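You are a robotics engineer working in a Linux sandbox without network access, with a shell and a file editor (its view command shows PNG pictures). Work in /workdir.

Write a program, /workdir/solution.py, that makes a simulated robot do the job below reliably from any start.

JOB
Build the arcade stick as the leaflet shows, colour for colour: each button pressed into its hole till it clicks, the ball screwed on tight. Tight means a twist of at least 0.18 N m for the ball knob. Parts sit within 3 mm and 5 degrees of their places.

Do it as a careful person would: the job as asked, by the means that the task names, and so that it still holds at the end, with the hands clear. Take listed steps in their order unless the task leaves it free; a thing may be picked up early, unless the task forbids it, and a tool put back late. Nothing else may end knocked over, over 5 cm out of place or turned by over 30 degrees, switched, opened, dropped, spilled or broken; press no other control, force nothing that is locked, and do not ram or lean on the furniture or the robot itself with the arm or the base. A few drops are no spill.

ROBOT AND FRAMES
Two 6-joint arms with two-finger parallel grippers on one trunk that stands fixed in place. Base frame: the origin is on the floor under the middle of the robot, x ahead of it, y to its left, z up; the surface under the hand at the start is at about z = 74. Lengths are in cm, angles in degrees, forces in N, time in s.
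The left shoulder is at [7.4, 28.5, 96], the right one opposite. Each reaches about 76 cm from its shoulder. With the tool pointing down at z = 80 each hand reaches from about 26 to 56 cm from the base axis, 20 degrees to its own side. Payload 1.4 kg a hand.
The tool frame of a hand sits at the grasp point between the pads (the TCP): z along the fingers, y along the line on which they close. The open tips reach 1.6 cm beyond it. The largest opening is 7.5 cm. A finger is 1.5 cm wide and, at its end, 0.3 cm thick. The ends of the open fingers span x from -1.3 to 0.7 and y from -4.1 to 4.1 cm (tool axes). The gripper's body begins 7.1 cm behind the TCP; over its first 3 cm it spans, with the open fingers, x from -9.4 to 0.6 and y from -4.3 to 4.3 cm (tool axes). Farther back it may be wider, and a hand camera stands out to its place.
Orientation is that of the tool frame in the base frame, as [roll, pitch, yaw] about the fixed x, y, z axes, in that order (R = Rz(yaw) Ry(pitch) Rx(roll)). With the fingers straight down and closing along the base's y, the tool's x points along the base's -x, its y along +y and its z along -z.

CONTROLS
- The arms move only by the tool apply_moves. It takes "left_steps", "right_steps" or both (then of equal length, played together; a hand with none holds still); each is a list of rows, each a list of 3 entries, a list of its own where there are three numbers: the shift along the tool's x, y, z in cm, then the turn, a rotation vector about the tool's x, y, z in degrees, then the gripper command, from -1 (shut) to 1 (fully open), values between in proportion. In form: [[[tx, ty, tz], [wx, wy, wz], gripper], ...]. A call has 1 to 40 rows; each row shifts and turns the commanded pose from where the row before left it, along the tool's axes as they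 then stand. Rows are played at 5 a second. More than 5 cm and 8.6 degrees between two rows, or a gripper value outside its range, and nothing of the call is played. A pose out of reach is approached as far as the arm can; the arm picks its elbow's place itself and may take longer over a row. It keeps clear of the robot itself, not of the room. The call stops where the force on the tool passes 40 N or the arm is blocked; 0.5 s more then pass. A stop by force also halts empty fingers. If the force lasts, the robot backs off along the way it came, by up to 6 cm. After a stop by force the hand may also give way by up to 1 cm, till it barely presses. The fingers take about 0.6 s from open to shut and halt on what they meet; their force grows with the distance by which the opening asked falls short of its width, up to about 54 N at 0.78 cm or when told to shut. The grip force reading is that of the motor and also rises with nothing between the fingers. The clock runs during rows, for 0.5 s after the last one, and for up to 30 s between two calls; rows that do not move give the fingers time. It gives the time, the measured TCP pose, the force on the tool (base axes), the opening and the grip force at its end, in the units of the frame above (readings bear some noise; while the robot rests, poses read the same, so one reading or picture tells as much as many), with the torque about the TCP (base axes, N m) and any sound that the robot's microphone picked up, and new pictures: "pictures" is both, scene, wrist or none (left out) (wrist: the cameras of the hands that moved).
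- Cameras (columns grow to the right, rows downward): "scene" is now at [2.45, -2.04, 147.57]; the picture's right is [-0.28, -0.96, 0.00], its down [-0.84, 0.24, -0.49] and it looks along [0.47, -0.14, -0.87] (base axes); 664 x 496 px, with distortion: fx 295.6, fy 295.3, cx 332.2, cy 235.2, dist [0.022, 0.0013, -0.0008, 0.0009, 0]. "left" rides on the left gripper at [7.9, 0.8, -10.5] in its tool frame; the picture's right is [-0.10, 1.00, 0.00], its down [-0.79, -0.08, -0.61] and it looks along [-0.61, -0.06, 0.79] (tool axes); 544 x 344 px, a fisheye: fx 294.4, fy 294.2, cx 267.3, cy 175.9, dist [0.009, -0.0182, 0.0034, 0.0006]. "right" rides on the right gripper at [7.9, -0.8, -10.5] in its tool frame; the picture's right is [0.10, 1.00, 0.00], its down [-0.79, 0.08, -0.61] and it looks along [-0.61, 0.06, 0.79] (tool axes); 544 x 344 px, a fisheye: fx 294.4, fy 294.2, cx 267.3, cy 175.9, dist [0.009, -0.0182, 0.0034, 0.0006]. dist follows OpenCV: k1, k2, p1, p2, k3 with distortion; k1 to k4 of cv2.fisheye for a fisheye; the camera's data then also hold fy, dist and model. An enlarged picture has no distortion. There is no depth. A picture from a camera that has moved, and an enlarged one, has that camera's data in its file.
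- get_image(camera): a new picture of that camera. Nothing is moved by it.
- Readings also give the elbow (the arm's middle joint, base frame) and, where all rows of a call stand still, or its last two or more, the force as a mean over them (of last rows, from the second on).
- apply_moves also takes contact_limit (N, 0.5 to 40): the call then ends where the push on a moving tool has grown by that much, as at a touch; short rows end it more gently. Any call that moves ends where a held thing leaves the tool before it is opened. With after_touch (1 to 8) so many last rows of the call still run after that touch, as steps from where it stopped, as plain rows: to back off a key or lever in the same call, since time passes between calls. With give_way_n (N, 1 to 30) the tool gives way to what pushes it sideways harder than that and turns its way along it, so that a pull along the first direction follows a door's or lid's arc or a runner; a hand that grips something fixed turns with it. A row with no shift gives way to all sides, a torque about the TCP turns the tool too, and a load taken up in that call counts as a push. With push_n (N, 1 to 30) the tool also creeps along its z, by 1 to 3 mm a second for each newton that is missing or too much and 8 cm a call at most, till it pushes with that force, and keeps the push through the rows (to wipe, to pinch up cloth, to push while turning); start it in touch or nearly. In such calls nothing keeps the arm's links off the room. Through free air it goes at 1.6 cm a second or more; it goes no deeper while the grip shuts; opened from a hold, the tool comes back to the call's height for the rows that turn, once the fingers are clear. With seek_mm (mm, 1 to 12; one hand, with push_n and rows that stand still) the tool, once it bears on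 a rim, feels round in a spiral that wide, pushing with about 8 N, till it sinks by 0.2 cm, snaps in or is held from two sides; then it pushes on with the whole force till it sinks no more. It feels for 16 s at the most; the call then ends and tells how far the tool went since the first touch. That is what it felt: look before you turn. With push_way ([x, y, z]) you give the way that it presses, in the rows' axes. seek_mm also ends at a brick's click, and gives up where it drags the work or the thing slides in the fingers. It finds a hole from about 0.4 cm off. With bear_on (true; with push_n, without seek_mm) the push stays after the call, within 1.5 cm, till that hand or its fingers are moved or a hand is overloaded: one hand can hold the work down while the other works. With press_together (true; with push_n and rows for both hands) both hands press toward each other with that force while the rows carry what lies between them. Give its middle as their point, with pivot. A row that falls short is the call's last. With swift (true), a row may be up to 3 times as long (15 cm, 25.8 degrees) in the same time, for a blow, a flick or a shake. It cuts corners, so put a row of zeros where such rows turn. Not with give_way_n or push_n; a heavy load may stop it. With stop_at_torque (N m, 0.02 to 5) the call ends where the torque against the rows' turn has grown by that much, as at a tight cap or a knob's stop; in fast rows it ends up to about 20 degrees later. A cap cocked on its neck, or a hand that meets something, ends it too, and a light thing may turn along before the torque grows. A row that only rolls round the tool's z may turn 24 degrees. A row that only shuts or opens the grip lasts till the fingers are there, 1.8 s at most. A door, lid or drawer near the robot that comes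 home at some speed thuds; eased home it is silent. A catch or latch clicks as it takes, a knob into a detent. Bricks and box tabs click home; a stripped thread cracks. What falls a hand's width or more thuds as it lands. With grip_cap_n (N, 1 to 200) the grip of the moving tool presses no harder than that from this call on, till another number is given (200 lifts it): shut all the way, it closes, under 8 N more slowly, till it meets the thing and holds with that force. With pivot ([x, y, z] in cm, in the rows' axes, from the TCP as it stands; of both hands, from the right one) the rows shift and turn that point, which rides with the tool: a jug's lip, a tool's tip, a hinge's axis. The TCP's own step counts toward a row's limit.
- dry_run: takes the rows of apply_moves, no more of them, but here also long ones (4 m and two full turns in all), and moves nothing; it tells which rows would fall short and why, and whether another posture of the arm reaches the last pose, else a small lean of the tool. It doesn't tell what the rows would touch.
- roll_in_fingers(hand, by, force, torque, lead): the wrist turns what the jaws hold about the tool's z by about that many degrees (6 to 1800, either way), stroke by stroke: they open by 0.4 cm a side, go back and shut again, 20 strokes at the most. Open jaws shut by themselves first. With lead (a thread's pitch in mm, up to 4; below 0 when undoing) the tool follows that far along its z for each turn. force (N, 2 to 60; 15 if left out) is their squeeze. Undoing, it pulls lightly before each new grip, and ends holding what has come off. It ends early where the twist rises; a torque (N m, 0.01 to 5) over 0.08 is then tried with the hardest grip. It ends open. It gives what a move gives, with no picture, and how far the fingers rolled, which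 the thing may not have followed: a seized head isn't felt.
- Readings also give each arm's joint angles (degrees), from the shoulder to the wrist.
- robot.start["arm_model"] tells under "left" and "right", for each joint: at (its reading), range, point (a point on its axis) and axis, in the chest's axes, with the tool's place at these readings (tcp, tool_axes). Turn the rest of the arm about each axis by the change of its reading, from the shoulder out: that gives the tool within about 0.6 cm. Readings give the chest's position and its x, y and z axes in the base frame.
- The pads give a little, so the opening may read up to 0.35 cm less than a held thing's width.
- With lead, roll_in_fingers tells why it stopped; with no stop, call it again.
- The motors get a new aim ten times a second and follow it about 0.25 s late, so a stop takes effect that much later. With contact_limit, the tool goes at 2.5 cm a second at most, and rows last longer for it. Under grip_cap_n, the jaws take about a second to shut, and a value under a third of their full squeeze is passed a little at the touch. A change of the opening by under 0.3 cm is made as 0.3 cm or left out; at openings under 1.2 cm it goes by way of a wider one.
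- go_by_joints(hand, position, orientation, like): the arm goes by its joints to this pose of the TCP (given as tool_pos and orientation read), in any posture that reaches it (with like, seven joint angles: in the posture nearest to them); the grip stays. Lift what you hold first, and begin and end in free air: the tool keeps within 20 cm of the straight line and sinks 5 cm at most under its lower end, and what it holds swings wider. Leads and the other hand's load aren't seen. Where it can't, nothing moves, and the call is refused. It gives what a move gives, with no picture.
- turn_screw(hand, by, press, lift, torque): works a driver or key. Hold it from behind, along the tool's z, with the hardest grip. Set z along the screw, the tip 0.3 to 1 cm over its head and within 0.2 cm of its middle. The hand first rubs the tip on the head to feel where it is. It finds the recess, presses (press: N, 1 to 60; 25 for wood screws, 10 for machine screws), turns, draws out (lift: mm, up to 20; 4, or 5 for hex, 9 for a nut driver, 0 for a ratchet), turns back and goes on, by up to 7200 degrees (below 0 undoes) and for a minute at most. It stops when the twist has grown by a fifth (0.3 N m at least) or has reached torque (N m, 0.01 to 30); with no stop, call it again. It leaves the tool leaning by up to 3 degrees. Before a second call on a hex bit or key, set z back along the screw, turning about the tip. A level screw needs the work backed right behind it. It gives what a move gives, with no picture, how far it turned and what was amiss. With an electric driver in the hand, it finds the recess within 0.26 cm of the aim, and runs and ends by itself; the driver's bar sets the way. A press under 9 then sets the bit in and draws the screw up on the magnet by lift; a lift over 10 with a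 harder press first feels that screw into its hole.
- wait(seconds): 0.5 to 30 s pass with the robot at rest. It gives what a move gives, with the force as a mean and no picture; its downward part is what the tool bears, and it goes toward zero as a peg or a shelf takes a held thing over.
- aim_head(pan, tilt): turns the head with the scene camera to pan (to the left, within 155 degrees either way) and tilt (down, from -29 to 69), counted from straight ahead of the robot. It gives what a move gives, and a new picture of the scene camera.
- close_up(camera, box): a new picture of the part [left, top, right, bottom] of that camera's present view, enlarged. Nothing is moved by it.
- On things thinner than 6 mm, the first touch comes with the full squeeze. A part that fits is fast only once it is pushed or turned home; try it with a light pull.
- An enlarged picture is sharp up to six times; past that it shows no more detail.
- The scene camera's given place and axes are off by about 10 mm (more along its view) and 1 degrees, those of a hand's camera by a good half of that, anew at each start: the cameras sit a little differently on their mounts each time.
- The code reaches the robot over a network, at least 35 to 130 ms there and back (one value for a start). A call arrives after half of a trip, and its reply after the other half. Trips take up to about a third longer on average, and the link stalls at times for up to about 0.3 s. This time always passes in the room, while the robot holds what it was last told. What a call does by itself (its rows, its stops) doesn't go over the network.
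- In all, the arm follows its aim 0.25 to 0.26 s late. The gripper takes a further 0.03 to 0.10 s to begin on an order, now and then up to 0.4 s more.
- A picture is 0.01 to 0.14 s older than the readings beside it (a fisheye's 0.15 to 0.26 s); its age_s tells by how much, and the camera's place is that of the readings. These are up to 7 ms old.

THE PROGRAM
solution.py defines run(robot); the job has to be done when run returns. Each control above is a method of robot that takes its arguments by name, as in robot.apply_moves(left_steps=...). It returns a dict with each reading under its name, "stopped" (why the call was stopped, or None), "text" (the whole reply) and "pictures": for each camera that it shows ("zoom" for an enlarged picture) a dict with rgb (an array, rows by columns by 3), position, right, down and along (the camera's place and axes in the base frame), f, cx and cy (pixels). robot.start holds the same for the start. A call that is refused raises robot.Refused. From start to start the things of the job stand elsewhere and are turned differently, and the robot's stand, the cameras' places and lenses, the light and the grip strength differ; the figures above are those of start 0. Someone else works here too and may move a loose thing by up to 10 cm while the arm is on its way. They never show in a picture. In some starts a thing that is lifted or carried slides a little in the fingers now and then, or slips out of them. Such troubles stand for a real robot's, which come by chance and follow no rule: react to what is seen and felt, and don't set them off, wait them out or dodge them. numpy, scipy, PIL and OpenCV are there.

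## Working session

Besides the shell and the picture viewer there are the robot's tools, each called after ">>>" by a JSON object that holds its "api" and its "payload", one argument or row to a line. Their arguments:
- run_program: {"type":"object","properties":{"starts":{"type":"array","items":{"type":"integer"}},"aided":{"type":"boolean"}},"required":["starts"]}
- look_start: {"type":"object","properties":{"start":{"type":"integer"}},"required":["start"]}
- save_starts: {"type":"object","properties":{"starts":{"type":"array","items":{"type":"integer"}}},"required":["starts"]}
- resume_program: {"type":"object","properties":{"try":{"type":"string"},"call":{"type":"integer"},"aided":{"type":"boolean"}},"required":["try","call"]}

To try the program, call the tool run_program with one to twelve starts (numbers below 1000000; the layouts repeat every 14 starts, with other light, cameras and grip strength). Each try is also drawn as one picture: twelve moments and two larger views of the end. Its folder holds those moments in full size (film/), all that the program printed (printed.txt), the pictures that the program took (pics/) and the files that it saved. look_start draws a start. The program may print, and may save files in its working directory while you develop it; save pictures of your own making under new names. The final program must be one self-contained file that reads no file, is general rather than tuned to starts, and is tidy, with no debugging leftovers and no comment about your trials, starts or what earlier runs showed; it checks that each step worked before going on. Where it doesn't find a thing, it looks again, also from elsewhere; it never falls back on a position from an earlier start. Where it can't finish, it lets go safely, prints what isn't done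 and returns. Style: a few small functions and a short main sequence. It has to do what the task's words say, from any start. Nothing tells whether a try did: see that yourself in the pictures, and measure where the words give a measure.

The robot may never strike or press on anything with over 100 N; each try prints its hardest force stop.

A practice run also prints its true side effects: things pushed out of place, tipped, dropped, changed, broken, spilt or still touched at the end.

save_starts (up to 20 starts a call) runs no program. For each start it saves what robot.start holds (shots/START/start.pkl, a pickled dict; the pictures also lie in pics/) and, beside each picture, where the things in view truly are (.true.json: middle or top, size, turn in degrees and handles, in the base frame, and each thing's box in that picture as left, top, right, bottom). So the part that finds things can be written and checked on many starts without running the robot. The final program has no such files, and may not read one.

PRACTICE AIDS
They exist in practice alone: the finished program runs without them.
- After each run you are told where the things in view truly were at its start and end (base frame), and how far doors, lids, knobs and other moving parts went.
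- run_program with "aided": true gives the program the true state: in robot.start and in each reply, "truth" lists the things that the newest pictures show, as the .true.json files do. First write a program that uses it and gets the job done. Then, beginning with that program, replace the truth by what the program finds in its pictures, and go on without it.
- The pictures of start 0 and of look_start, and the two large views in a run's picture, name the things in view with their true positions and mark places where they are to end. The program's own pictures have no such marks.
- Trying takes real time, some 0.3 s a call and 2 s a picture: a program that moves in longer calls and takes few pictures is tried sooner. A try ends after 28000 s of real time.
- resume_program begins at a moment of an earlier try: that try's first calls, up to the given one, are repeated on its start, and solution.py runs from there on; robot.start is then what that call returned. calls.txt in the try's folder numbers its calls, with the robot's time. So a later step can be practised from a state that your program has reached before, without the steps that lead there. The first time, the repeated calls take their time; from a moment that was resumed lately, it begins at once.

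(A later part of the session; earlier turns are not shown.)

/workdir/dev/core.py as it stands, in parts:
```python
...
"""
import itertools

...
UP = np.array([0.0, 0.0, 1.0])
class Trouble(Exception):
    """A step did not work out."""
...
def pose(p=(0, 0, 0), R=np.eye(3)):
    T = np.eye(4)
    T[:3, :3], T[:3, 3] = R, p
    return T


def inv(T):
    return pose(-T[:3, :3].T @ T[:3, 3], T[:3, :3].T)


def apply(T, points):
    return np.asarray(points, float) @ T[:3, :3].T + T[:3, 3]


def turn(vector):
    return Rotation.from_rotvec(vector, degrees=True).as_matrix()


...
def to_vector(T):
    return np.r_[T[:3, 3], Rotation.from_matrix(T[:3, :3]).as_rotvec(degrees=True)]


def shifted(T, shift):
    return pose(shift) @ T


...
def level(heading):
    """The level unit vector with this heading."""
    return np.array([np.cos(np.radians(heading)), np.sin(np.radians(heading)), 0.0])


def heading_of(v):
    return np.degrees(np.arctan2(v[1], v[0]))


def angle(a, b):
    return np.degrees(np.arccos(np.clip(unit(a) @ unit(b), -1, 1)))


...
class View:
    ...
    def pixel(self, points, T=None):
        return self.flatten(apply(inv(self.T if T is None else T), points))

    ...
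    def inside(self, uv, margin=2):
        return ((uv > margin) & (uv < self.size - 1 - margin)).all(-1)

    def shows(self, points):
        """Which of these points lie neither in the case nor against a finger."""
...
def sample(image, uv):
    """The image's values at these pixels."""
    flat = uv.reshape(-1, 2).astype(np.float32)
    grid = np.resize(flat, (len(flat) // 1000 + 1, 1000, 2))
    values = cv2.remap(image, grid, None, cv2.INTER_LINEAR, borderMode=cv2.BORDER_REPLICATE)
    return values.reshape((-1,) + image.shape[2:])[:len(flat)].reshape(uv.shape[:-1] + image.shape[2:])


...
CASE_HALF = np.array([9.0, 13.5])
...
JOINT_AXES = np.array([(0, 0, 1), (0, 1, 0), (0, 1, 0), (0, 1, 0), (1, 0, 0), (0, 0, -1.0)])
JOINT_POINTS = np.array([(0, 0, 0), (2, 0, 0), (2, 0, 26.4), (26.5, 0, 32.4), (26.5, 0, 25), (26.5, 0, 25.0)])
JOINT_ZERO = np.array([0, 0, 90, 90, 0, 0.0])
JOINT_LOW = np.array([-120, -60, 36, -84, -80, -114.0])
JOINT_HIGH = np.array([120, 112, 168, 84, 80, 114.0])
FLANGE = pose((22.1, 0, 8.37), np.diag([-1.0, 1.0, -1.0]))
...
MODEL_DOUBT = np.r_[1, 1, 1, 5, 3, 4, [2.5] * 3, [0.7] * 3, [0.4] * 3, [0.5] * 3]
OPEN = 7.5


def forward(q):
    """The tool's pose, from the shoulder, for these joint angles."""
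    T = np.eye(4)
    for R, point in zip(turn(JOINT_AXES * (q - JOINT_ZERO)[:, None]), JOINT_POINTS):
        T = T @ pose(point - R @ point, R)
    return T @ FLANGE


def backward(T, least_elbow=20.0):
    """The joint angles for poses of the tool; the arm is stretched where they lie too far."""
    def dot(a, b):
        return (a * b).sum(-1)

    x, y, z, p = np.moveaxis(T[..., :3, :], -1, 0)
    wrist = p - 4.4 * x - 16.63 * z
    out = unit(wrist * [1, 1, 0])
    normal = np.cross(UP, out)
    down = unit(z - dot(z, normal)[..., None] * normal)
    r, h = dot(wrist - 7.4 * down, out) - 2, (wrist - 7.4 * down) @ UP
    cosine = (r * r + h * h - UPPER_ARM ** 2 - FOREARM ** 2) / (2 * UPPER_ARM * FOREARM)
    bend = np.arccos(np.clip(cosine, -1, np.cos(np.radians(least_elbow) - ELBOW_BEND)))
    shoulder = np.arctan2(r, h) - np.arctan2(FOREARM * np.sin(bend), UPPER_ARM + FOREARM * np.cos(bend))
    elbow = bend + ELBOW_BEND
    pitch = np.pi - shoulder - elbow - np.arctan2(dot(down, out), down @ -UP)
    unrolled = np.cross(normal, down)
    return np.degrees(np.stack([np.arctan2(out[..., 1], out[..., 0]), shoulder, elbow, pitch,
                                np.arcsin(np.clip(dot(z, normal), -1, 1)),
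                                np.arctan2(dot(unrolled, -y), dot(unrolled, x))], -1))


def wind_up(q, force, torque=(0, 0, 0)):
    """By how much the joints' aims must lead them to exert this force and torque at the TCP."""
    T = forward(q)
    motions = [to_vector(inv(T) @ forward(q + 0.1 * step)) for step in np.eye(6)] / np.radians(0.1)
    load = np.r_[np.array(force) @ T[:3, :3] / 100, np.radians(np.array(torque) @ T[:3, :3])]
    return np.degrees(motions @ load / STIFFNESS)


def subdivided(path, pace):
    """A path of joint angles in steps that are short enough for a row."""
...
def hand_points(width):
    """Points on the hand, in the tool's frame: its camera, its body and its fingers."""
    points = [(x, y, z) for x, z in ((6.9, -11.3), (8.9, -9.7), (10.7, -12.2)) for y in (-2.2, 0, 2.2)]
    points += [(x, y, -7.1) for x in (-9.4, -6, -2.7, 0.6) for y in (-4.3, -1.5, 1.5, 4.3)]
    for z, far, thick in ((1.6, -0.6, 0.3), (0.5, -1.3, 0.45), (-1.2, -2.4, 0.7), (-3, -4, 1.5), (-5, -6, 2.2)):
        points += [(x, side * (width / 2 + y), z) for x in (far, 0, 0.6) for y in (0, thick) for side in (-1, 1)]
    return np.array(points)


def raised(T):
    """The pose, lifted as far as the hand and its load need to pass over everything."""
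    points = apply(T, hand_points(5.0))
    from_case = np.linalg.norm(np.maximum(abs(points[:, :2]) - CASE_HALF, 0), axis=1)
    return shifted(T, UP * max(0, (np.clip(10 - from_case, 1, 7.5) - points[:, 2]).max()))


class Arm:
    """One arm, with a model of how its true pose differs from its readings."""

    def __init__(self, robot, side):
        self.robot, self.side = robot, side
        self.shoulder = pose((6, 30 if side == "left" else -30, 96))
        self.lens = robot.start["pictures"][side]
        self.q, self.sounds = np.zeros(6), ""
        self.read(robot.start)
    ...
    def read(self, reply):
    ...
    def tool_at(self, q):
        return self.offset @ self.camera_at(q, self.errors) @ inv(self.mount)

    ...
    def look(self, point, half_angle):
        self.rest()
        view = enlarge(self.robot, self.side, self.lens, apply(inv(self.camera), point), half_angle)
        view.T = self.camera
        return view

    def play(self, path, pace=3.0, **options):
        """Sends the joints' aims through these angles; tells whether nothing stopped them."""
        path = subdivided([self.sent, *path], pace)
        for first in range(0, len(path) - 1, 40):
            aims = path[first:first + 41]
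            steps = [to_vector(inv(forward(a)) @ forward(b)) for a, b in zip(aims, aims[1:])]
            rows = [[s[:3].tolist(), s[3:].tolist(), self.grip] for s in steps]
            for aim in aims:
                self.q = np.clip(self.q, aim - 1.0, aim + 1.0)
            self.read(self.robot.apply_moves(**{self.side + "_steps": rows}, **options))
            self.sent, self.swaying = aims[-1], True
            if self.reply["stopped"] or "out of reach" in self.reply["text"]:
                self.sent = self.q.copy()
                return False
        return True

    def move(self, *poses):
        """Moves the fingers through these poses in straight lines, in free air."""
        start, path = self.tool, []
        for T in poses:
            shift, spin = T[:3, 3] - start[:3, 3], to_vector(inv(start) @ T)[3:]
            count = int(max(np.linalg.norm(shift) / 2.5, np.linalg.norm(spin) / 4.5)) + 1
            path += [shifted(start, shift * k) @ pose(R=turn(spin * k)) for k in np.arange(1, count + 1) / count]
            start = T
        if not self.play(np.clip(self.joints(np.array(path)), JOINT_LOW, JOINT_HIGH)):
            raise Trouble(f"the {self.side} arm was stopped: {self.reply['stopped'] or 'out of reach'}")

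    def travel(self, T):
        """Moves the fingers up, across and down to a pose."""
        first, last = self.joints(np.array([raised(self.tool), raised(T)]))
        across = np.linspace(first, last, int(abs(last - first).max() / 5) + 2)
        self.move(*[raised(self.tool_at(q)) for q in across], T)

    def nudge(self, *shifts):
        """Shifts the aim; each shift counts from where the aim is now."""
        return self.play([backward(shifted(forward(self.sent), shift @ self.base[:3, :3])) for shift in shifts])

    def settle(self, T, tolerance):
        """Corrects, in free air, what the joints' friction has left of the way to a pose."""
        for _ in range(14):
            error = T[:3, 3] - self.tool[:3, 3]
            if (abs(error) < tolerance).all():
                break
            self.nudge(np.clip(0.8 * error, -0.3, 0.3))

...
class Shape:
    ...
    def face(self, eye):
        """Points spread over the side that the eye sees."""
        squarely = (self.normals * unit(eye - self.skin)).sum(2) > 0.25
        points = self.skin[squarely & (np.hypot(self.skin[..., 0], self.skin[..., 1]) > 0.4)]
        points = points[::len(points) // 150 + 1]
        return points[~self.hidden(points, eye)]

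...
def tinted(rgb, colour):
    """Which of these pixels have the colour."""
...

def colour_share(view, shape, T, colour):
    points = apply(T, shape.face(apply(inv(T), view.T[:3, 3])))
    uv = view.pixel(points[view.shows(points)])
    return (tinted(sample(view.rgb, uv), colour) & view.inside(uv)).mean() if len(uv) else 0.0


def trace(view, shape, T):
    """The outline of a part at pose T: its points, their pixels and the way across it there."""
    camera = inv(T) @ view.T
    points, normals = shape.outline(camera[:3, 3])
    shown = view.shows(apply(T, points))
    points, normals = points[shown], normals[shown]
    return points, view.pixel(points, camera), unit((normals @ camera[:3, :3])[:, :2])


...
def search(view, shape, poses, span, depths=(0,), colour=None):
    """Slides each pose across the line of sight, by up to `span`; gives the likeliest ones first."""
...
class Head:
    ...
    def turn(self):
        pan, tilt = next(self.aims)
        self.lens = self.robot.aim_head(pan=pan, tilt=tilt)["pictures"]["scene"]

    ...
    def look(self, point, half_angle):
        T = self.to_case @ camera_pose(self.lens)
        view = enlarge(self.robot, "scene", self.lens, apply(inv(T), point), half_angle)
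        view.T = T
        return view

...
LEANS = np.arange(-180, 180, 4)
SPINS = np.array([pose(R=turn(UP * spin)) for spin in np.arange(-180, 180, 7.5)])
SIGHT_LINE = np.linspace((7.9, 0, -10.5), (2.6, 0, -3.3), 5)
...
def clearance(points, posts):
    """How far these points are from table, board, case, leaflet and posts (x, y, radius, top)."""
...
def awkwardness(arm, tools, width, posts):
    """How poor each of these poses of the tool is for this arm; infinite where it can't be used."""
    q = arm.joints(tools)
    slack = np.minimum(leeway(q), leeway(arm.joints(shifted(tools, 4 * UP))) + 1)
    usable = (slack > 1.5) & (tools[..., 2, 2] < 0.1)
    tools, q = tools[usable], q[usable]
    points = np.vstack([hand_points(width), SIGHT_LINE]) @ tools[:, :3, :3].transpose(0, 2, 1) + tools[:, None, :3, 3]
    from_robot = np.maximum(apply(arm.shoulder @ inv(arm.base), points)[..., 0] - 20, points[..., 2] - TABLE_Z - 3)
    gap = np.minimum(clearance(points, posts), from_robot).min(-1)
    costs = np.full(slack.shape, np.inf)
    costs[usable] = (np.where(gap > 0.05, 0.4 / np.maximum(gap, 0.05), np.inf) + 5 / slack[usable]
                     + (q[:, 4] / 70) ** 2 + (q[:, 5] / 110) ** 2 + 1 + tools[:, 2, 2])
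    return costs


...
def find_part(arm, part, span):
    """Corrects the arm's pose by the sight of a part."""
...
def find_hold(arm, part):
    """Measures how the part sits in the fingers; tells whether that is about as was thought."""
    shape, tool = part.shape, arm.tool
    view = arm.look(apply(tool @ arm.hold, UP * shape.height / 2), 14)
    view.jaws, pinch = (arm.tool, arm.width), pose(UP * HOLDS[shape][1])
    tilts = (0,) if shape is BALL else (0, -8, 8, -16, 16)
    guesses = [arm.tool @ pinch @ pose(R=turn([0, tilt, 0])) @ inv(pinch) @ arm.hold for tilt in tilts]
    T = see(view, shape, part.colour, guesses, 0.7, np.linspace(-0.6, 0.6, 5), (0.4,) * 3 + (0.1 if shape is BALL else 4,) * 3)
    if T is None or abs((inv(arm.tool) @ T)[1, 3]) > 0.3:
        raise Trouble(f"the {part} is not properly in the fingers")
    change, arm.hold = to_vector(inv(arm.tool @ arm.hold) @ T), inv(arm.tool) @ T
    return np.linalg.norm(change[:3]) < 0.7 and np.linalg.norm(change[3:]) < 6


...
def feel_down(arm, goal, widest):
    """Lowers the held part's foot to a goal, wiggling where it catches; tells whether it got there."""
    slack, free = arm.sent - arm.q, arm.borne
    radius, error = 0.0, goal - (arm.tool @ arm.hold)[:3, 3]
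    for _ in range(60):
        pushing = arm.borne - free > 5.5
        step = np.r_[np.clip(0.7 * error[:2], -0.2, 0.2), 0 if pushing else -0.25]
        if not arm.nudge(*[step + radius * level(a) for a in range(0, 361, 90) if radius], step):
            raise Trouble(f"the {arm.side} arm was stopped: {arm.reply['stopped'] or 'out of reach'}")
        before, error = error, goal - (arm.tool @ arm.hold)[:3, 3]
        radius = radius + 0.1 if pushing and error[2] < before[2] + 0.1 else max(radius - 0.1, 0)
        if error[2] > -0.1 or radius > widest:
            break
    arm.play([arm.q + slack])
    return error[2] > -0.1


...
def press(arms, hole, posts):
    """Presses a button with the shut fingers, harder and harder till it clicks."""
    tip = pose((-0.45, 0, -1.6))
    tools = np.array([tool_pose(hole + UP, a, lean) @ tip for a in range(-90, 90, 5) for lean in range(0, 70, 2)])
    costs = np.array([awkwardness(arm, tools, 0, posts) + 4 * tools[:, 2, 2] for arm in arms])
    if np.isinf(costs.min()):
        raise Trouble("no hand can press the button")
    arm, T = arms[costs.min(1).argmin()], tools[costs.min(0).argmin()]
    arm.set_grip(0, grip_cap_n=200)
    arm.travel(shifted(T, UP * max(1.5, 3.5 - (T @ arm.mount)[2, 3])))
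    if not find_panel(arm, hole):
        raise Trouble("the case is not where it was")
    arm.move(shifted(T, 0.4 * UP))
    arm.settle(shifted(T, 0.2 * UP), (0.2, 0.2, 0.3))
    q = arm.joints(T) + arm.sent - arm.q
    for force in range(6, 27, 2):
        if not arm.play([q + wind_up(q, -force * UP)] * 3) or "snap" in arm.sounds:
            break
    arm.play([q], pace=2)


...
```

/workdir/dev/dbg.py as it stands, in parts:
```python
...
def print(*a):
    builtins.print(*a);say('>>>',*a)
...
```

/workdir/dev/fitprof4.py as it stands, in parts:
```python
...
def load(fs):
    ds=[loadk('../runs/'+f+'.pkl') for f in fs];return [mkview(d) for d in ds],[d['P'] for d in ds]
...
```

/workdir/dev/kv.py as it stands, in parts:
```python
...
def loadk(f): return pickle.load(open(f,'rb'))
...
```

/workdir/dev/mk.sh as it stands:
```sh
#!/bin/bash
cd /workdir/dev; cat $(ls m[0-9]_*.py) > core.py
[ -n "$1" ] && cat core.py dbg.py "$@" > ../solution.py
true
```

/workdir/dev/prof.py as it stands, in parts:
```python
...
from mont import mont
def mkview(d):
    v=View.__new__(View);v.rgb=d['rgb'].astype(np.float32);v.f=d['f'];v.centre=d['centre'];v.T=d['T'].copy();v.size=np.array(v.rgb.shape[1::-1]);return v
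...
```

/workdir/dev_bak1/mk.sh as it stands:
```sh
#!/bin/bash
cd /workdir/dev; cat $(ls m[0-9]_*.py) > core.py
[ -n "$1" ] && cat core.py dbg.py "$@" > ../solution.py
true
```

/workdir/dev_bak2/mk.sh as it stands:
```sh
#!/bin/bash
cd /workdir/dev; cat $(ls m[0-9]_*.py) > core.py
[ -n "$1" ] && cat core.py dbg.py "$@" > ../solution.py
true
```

View /tmp/a.png

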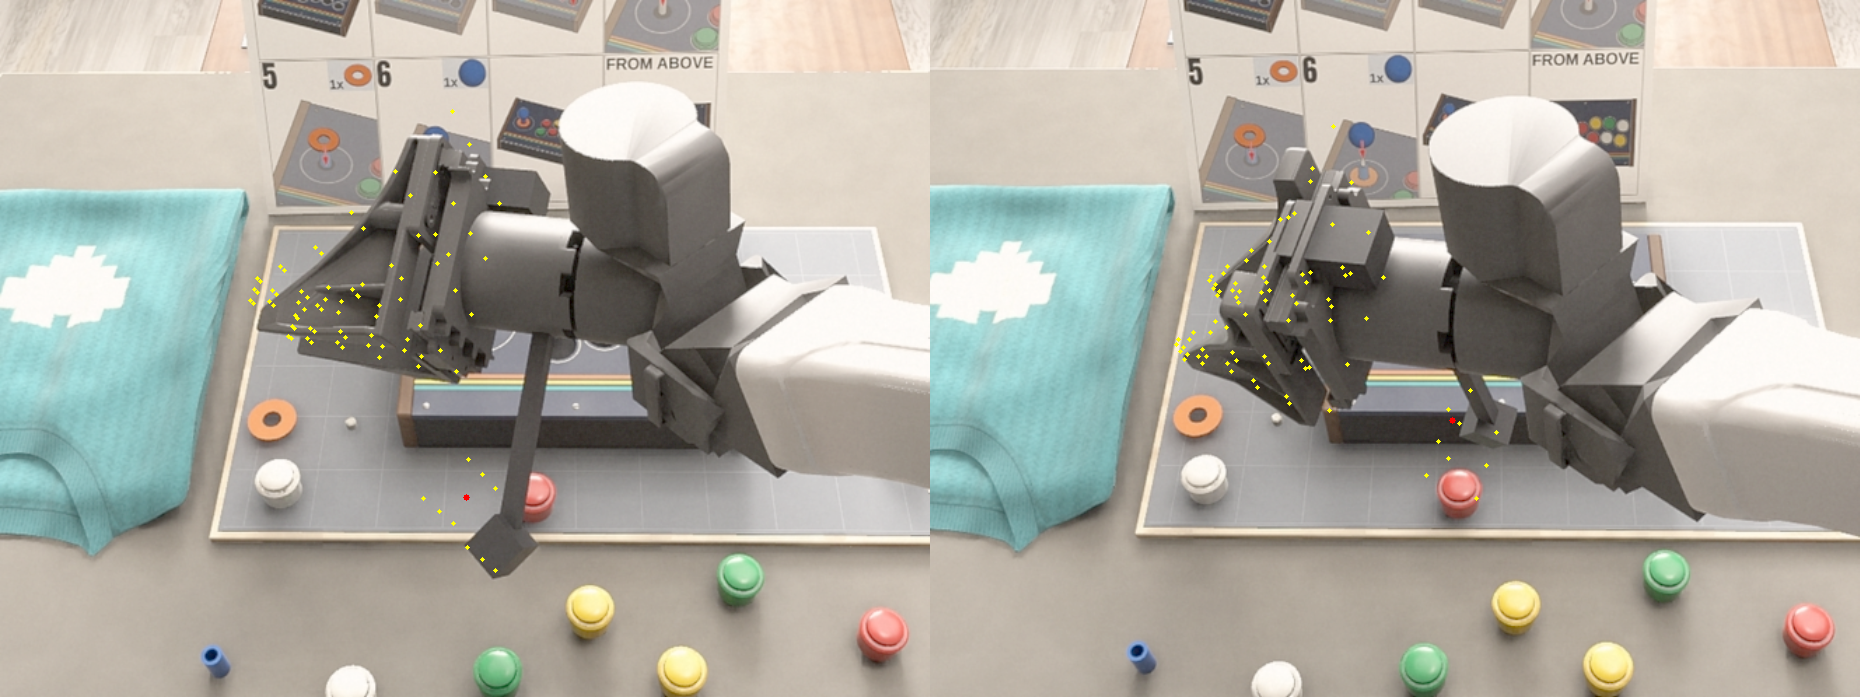

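```bash
cd /workdir/dev; cat > dry.py <<'E'
from core import *
import pickle,glob,re
np.set_printoptions(precision=1,suppress=True,linewidth=200)
D=pickle.load(open(glob.glob('../runs/021_start5/k*dry.pkl')[0],'rb'))['D']
sh=pose((6,-30,96));B=[];F=[]
print([t for _,t in D if 'every' not in t][:2])
for T,t in D:
    m=re.search(r'row (\d+)',t) or re.search(r'rows (\d+)',t)
    if 'every' in t: F.append(sh@shifted(T,-22*UP))
    else:
        n=int(re.search(r'rows? (\d+)',t).group(1))
        if n>1:B.append(sh@shifted(T,-(n-1.5)*UP))
print(len(B),len(F))
for T in sorted(B,key=lambda T:apply(T,[9,0,-11.3])[0])[::2]: print(T[:3,3],round(angle(T[:3,2],-UP)),round(heading_of(T[:3,1])-90),'cam',apply(T,[9,-.8,-11.3]),'wr',apply(T,[-4.4,0,-16.6]))
print(sorted(round(apply(T,[9,-.8,-11.3])[0],1) for T in F)[:30])
E
python3 dry.py
```

```text
["right hand would fall short: row 15, 16, 17, 18, 19, 20, 21, 22, 23 (row 15: the arm would meet the robot's body; short by 0.9 cm and 0.0 degrees; no clear posture reaches the last pose from here; it does with the tool turned by [-9.0, 12.0, 0.0] degrees about the base axes)", "right hand would fall short: row 18, 19, 20, 21, 22, 23 (row 18: the arm would meet the robot's body; short by 0.5 cm and 0.0 degrees; no clear posture reaches the last pose from here; it does with the tool turned by [-12.0, 8.0, 3.0] degrees about the base axes)"]
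63 197
[20.3 -5.5 85.5] 48 29 cam [  8.1 -13.2  86.5] wr [ 12.2 -10.  100. ]
[21.3  5.8 80.5] 24 26 cam [10.  -0.5 87.1] wr [18.7  4.6 97.4]
[ 22.9 -41.3  79.5] 25 -1 cam [ 10. -42.  86.] wr [ 20.  -41.3  96.4]
[ 22.6 -19.4  77.5] 15 21 cam [ 12.  -24.2  86.1] wr [ 22.5 -19.4  94.7]
[ 21.5 -43.7  77.5] 12 -34 cam [ 11.7 -38.2  86.7] wr [ 22.2 -44.2  94.6]
[ 24.3 -20.1  78.5] 17 1 cam [ 12.4 -21.   86.6] wr [ 23.5 -20.1  95.7]
[20.7 11.9 83.5] 41 54 cam [13.1 -0.1 86. ] wr [16.2  5.7 98.9]
[ 24.9 -43.3  79.5] 25 -19 cam [ 12.3 -39.7  85.8] wr [ 21.9 -42.2  96.4]
[26.6 -4.1 88.5] 62 12 cam [12.8 -7.8 85.9] wr [ 14.3  -6.7 100.2]
[ 22.4 -39.6  76.5] 10 -27 cam [ 12.4 -35.4  86. ] wr [ 23.7 -40.3  93.6]
[25.3 20.9 85.5] 48 30 cam [13.3 12.9 86.5] wr [17.3 16.2 99.9]
[ 22.5 -18.9  75.5] 0 8 cam [ 13.6 -20.9  86.8] wr [ 26.8 -18.3  92.1]
[22.4 12.3 83.5] 43 53 cam [14.5  0.3 85.7] wr [17.6  5.8 98.7]
[28.1 18.7 85.5] 51 20 cam [14.8 13.  85.6] wr [18.6 15.3 99.4]
[20.2  9.9 82.5] 7 59 cam [15.6  0.7 92.7] wr [21.5 12.  99.5]
[ 26.1 -28.8  78.5] 16 18 cam [ 15.2 -33.3  86.8] wr [ 25.7 -29.   95.7]
[ 28.3 -20.4  88.5] 61 -23 cam [ 14.9 -15.6  86.1] wr [ 16.9 -15.6 100.4]
[25.7  8.7 76.5] 8 15 cam [15.8  5.3 86.4] wr [27.7  9.3 93.6]
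[29.9 14.1 83.5] 41 12 cam [16.2 10.4 86.1] wr [22.4 12.5 98.9]
[20.3 12.9 83.5] 27 71 cam [16.8  0.2 89.5] wr [ 19.1   9.5 100.3]
[26.5 24.4 85.5] 52 46 cam [17.  13.4 85.5] wr [19.3 17.  99.3]
[ 24.1 -13.6  75.5] 8 44 cam [ 17.2 -21.5  85.5] wr [ 25.7 -12.2  92.5]
[27.8 12.  83.5] 44 40 cam [17.4  2.1 85.4] wr [21.4  6.6 98.5]
[30.1 10.3 81.5] 36 18 cam [17.2  5.1 85.4] wr [24.3  8.3 97.5]
[ 31.5 -15.3  85.5] 51 5 cam [ 17.2 -17.4  85.6] wr [ 21.4 -16.2  99.4]
[29.4 -6.2 84.5] 47 34 cam [ 17.9 -14.9  85.7] wr [ 21.9 -11.3  99.1]
[ 21.5 -43.2  76.5] 8 -69 cam [ 17.  -33.7  86.4] wr [ 22.2 -45.   93.6]
[ 28.1 -31.1  81.5] 36 -44 cam [ 17.5 -22.   85.4] wr [ 23.6 -26.8  97.5]
[20.1  5.5 83.5] 41 86 cam [19.9 -8.7 86.2] wr [19.6 -2.  99. ]
[20.7  7.  78.5] 60 -263 cam [23.3 -7.1 76.4] wr [22.3 -5.  90.6]
[20.9 11.7 77.5] 47 -249 cam [26.8 -1.5 78.7] wr [24.2  3.2 92.1]
[20.3 15.5 75.5] 59 -239 cam [28.3  3.6 73.5] wr [26.4  5.1 87.7]
[np.float64(14.6), np.float64(15.7), np.float64(17.3), np.float64(18.0), np.float64(18.6), np.float64(18.6), np.float64(18.7), np.float64(18.7), np.float64(18.8), np.float64(18.9), np.float64(18.9), np.float64(19.0), np.float64(19.2), np.float64(19.3), np.float64(19.6), np.float64(19.6), np.float64(19.6), np.float64(19.6), np.float64(19.6), np.float64(19.9), np.float64(20.0), np.float64(20.0), np.float64(20.1), np.float64(20.3), np.float64(20.3), np.float64(20.5), np.float64(20.6), np.float64(20.6), np.float64(20.6), np.float64(20.7)]
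```

```bash
cd /workdir/dev; grep -h "seated" ../runs/020_start*/dbg.txt | cut -c1-90 | awk '{print $3,$4,$5,$6,$7,$10}' | sort | uniq | column -c 200; python3 - <<'E'
s=open('m1_geom.py').read()
s=s.replace('''    T = np.eye(4)
    T[:3, :3], T[:3, 3] = R, p
    return T
''','''    T = np.zeros(np.broadcast_shapes(np.shape(p)[:-1], np.shape(R)[:-2]) + (4, 4))
    T[..., :3, :3], T[..., :3, 3], T[..., 3, 3] = R, p, 1
    return T
''')
s=s.replace('''    return np.asarray(points, float) @ T[:3, :3].T + T[:3, 3]
''','''    """The points, moved by a pose or by each of a list of poses."""
    return np.asarray(points, float) @ T[..., :3, :3].swapaxes(-1, -2) + (T[:3, 3] if T.ndim == 2 else T[:, None, :3, 3])
''')
s=s.replace('''    return Rotation.from_rotvec(vector, degrees=True).as_matrix()
''','''    return Rotation.from_rotvec(np.reshape(vector, (-1, 3)), degrees=True).as_matrix().reshape(np.shape(vector) + (3,))
''')
s=s.replace("import itertools","import functools\nimport itertools")
open('m1_geom.py','w').write(s)

s=open('m3_arm.py').read()
i=s.index('    T = np.eye(4)\n    for R, point');j=s.index('def backward')
s=s[:i]+'''    R = turn(JOINT_AXES * (q - JOINT_ZERO)[..., None])
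    joints = pose(JOINT_POINTS - (R @ JOINT_POINTS[..., None])[..., 0], R)
    return functools.reduce(np.matmul, np.moveaxis(joints, -3, 0)) @ FLANGE


'''+s[j:]
s=s.replace("for x, z in ((6.9, -11.3), (8.9, -9.7), (10.7, -12.2)) for y in (-2.2, 0, 2.2)]","for x, z in ((7.1, -11.1), (8.7, -9.9), (9.9, -11.4), (8.4, -12.7)) for y in (-1.8, 0, 1.8)]")
i=s.index('def raised');j=s.index('class Arm')
s=s[:i]+s[j:]
s=s.replace('''OPEN = 7.5
''','''TRUNK_FRONT, TRUNK_TOP = 18.5, 87.0  # in the base frame, with a margin
OPEN = 7.5
''')
i=s.index('    def play(');j=s.index('    def settle(')
s=s[:i]+'''    def play(self, path, pace=3.0, **options):
        """Sends the joints' aims through these angles."""
        path = subdivided([self.sent, *path], pace)
        for first in range(0, len(path) - 1, 40):
            aims = path[first:first + 41]
            steps = [to_vector(inv(forward(a)) @ forward(b)) for a, b in zip(aims, aims[1:])]
            rows = [[s[:3].tolist(), s[3:].tolist(), self.grip] for s in steps]
            for aim in aims:
                self.q = np.clip(self.q, aim - 1.0, aim + 1.0)
            self.read(self.robot.apply_moves(**{self.side + "_steps": rows}, **options))
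            self.sent, self.swaying = aims[-1], True
            if self.reply["stopped"] or "out of reach" in self.reply["text"]:
                self.sent = self.q.copy()
                raise Trouble(f"the {self.side} arm was stopped: {self.reply['stopped'] or 'out of reach'}")

    def move(self, *poses):
        """Moves the fingers through these poses in straight lines."""
        start, path = self.tool, []
        for T in poses:
            shift, spin = T[:3, 3] - start[:3, 3], to_vector(inv(start) @ T)[3:]
            count = int(max(np.linalg.norm(shift) / 2.5, np.linalg.norm(spin) / 4.5)) + 1
            path += [shifted(start, shift * k) @ pose(R=turn(spin * k)) for k in np.arange(1, count + 1) / count]
            start = T
        self.play(np.clip(self.joints(np.array(path)), JOINT_LOW, JOINT_HIGH))

    def raised(self, T):
        """The pose, lifted as far as the hand and its load need to pass over everything."""
        points = apply(T, hand_points(5.0))
        from_case = np.linalg.norm(np.maximum(abs(points[:, :2]) - CASE_HALF, 0), axis=1)
        x, _, z = apply(self.shoulder @ forward(self.joints(T)), hand_points(5.0)).T
        lifts = np.r_[0, np.clip(10 - from_case, 1, 7.5) - points[:, 2], TRUNK_TOP + 2 - z - 3 * np.maximum(x - TRUNK_FRONT - 1, 0)]
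        return shifted(T, UP * lifts.max())

    def travel(self, T):
        """Moves the fingers up, across and down to a pose."""
        first, last = self.joints(np.array([self.raised(self.tool), self.raised(T)]))
        across = np.linspace(first, last, int(abs(last - first).max() / 5) + 2)
        self.move(*[self.raised(self.tool_at(q)) for q in across], T)

    def nudge(self, *shifts):
        """Shifts the aim; each shift counts from where the aim is now."""
        self.play([backward(shifted(forward(self.sent), shift @ self.base[:3, :3])) for shift in shifts])

'''+s[j:]
open('m3_arm.py','w').write(s)

s=open('m6_plan.py').read()
i=s.index('    points = np.vstack([hand_points');j=s.index('    costs = np.full')
s=s[:i]+'''    x, _, z = np.moveaxis(apply(arm.shoulder @ forward(q), hand_points(width)), -1, 0)
    gap = np.minimum(clearance(apply(tools, np.vstack([hand_points(width), SIGHT_LINE])), posts).min(-1),
                     np.maximum(x - TRUNK_FRONT, z - TRUNK_TOP).min(-1))
'''+s[j:]
s=s.replace("SPINS = np.array([pose(R=turn(UP * spin)) for spin in np.arange(-180, 180, 7.5)])","SPINS = pose(R=turn(np.outer(np.arange(-180, 180, 7.5), UP)))")
open('m6_plan.py','w').write(s)

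s=open('m7_hand.py').read()
s=s.replace('''        if not arm.nudge(*[step + radius * level(a) for a in range(0, 361, 90) if radius], step):
            raise Trouble(f"the {arm.side} arm was stopped: {arm.reply['stopped'] or 'out of reach'}")
''','''        arm.nudge(*[step + radius * level(a) for a in range(0, 361, 90) if radius], step)
''')
s=s.replace('''        if not arm.play([q + wind_up(q, -force * UP)] * 3) or "snap" in arm.sounds:
''','''        arm.play([q + wind_up(q, -force * UP)] * 3)
        if "snap" in arm.sounds:
''')
s=s.replace("    shape, tool = part.shape, arm.tool\n    view = arm.look(apply(tool @ arm.hold","    shape = part.shape\n    view = arm.look(apply(arm.tool @ arm.hold")
open('m7_hand.py','w').write(s)

s=open('m4_shape.py').read()
i=s.index('def colour_share');j=s.index('def trace')
s=s[:i]+'''def colour_share(view, shape, T, colour):
    """How much of a part at pose T has the colour, leaving out what glare has bleached."""
    points = apply(T, shape.face(apply(inv(T), view.T[:3, 3])))
    uv = view.pixel(points[view.shows(points)])
    if len(uv) == 0:
        return 0.0
    rgb = sample(view.rgb, uv)
    right = tinted(rgb, colour) & view.inside(uv)
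    return right.mean() / max((right | (rgb.min(1) < 140)).mean(), 0.08)


'''+s[j:]
open('m4_shape.py','w').write(s)
E
./mk.sh; cat > t6.py <<'E'
from core import *
from prof import mkview,loadk
import glob
for f in sorted(glob.glob('../runs/020_start0/k*find_part.pkl'))[-10:]:
    d=loadk(f);print(round(colour_share(mkview(d),globals()[d['shape'].upper()],d['P'],d['colour']),2),end=' ')
E
python3 t6.py; echo; (python3 tp.py 0 1 2 3 4 5 6 & python3 tp.py 7 8 9 10 11 12 13; wait)
```

```text
0 2s bu:r28[1] bu:r36[1] bu:r32[2] bu:r28[1] bu:r24[1] bu:r24[1] bu:r20[1] bu:r16[1] sl:r36[1] wa:r36[1] ba:r36[1]
1 2s bu:r36[1] bu:r36[2] bu:r40[1] bu:r28[1] bu:r28[1] bu:r28[1] bu:r24[1] bu:r20[1] sl:l36[1] wa:l32[1] ba:r40[1]
2 2s bu:l48[2] bu:r52[2] bu:r44[2] bu:r40[2] bu:l40[2] bu:r44[2] bu:r40[2] bu:r40[1] sl:l40[1] wa:l40[1] ba:l44[1]
3 1s bu:r48[2] bu:r52[2] bu:r40[2] bu:r40[1] bu:r36[1] bu:r40[2] bu:r40[1] bu:r32[1] sl:l44[1] wa:l44[1] ba:r48[1]
4 5s bu:r40[1] bu:r36[2] bu:r32[2] bu:r28[1] bu:r28[1] bu:r28[1] bu:r24[1] bu:r24[1] sl:l76(-6,-5)r40[1] wa:l32[1] ba:r40[1]
5 2s bu:r40[1] bu:r40[2] bu:r40[1] bu:r32[1] bu:l32[1] bu:r32[2] bu:r40[1] bu:r24[1] sl:l32[1] wa:l28[1] ba:r44[1]
6 1s bu:r44[2] bu:r48[2] bu:r44[2] bu:r40[2] bu:l40[2] bu:r40[2] bu:r40[1] bu:r32[1] sl:l40[1] wa:l40[1] ba:r52[1]
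7 3s bu:r36[1] bu:r36[2] bu:r32[2] bu:r28[1] bu:r24[1] bu:r40[1] bu:r24[1] bu:r12[2] sl:r40[1] wa:l32[1] ba:r40[1]
8 6s bu:l48[3] bu:l56[2] bu:l32(-6,10)l60[3] bu:r56[2] bu:l44[2] bu:l48[2] bu:l48[3] bu:r48[2] sl:l44[1] wa:l44[1] ba:l56[1]
9 13s bu:l48[2] bu:l56[2] bu:l60[3] bu:r24(-13,-24)r60[2] bu:r32(-20,-12)l40[2] bu:l44[2] bu:l48[2] bu:r52[2] sl:l44[1] wa:l40[2] ba:r48(-20,-6)l44[1]
10 2s bu:r40[1] bu:r36[2] bu:r32[2] bu:r28[1] bu:r28[1] bu:r28[1] bu:r24[1] bu:r20[1] sl:r40[1] wa:l32[1] ba:r40[1]
11 2s bu:r40[1] bu:r40[2] bu:r36[2] bu:r32[1] bu:r40[1] bu:r40[1] bu:r28[1] bu:r24[1] sl:l32[1] wa:l28[1] ba:r44[1]
12 2s bu:l40[2] bu:r40[2] bu:r36[2] bu:r32[1] bu:r32[1] bu:r32[2] bu:r44[1] bu:r24[1] sl:l32[1] wa:l28[1] ba:r44[1]
13 2s bu:r56[2] bu:r44[2] bu:r40[2] bu:r40[1] bu:r36[1] bu:r40[2] bu:r40[1] bu:r32[1] sl:l44[1] wa:l44[1] ba:r48[1]bash: column: command not found
Traceback (most recent call last):
  File "/workdir/dev/t6.py", line 5, in <module>
    d=loadk(f);print(round(colour_share(mkview(d),globals()[d['shape'].upper()],d['P'],d['colour']),2),end=' ')
                           ~~~~~~~~~~~~^^^^^^^^^^^^^^^^^^^^^^^^^^^^^^^^^^^^^^^^^^^^^^^^^^^^^^^^^^^^
  File "/workdir/dev/core.py", line 587, in colour_share
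    uv = view.pixel(points[view.shows(points)])
                           ~~~~~~~~~~^^^^^^^^
  File "/workdir/dev/core.py", line 121, in shows
    if self.jaws:
       ^^^^^^^^^
AttributeError: 'View' object has no attribute 'jaws'
```

```bash
cd /workdir/dev; grep -n "def mkview" -A4 prof.py; sed -i 's/^def mkview(d):/def mkview(d):\n    v=_mk(d);v.jaws=d.get("jaws");return v\ndef _mk(d):/' prof.py; python3 t6.py; echo; grep -h "seated" ../runs/020_start*/dbg.txt | cut -c1-90 | awk '{printf "%s %s %s %s %s; ", $3,$4,$5,$6,$7}' | tr ';' '\n' | sort -u | tr '\n' ';'; ./mk.sh full.py; cd ..; python3 -c "import solution"
```

```text
4:def mkview(d):
5-    v=View.__new__(View);v.rgb=d['rgb'].astype(np.float32);v.f=d['f'];v.centre=d['centre'];v.T=d['T'].copy();v.size=np.array(v.rgb.shape[1::-1]);return v
6-def profile(v,P,z0,z1,half,res=0.008):
7-    side=unit(np.cross(UP,P-v.T[:3,3]))
8-    s,z=np.meshgrid(np.arange(half,-half,-res),np.arange(z1,z0,-res))
0.5 0.78 0.79 0.53 0.53 0.74 0.78 0.8 0.75 0.73 
 ; blue sleeve OK 0.83 0.73; blue sleeve none 0.34 0.23; green button OK 0.76 0.66; green button OK 0.81 0.61; green button OK 0.82 0.70; green button OK 0.86 0.67; green button none 0.40 0.00; green button none 0.42 0.00; green button none 0.43 0.00; green button none 0.44 0.00; orange washer none 0.23 0.00; orange washer none 0.24 0.00; orange washer none 0.25 0.00; orange washer none 0.26 0.00; red button OK 0.75 0.96; red button OK 0.77 0.99; red button OK 0.78 0.97; red button OK 0.81 0.95; red button OK 0.82 0.97; red button OK 0.83 0.92; red button none 0.44 0.00; red button none 0.45 0.00; white button OK 0.68 1.00; white button OK 0.74 1.00; white button OK 0.78 1.00; white button none 0.40 0.35; white button none 0.41 0.31; yellow button OK 0.74 1.00; yellow button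 OK 0.75 0.91; yellow button OK 0.77 0.95; yellow button OK 0.82 0.88; yellow button OK 0.82 0.92; yellow button OK 0.82 0.97; yellow button none 0.40 0.00; yellow button none 0.43 0.00;red button none 0.43 0.00;
```

```bash
cd /workdir; ls; ls dev; wc -l dev/m*_*.py dev/dbg.py dev/full.py; cat dev/mk.sh; ls runs | tail -8
```

```text
__pycache__
dev
dev_bak1
dev_bak2
pics
runs
shots
solution.py
start0
W.pkl
ba.py
cal.pkl
core.py
dbg.py
dry.py
e10.py
e11.py
e12.py
e13.py
e14.py
e15.py
e8.py
e9.py
ex.py
exp1.py
f1.py
f1p.py
f1q.py
f2.py
fitcal.py
fitcal2.py
fitprof.py
fitprof2.py
fitprof3.py
fitprof4.py
fric.py
full.py
ik.py
kin.py
kv.py
lay.py
lib0.py
lib1.py
m1_geom.py
m2_view.py
m3_arm.py
m4_shape.py
m5_scene.py
m6_plan.py
m7_hand.py
m8_job.py
mk.sh
mont.py
old_m3_arm.txt
old_m7.txt
ov.py
plot.py
prof.py
sc1.py
sc2.py
t1.py
t2.py
t3.py
t5.py
t6.py
tips.py
tips2.py
tips3.py
tips4.py
tp.py
tp2.py
trk.py
vis0.py
   83 dev/m1_geom.py
  188 dev/m2_view.py
  213 dev/m3_arm.py
  187 dev/m4_shape.py
  147 dev/m5_scene.py
   97 dev/m6_plan.py
  206 dev/m7_hand.py
  120 dev/m8_job.py
  108 dev/dbg.py
    1 dev/full.py
 1350 total
#!/bin/bash
cd /workdir/dev; cat $(ls m[0-9]_*.py) > core.py
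[ -n "$1" ] && cat core.py dbg.py "$@" > ../solution.py
true
015_start5
016_start5
017_start0
018_start0
019_start0
020_start0
020_start5
021_start5
```

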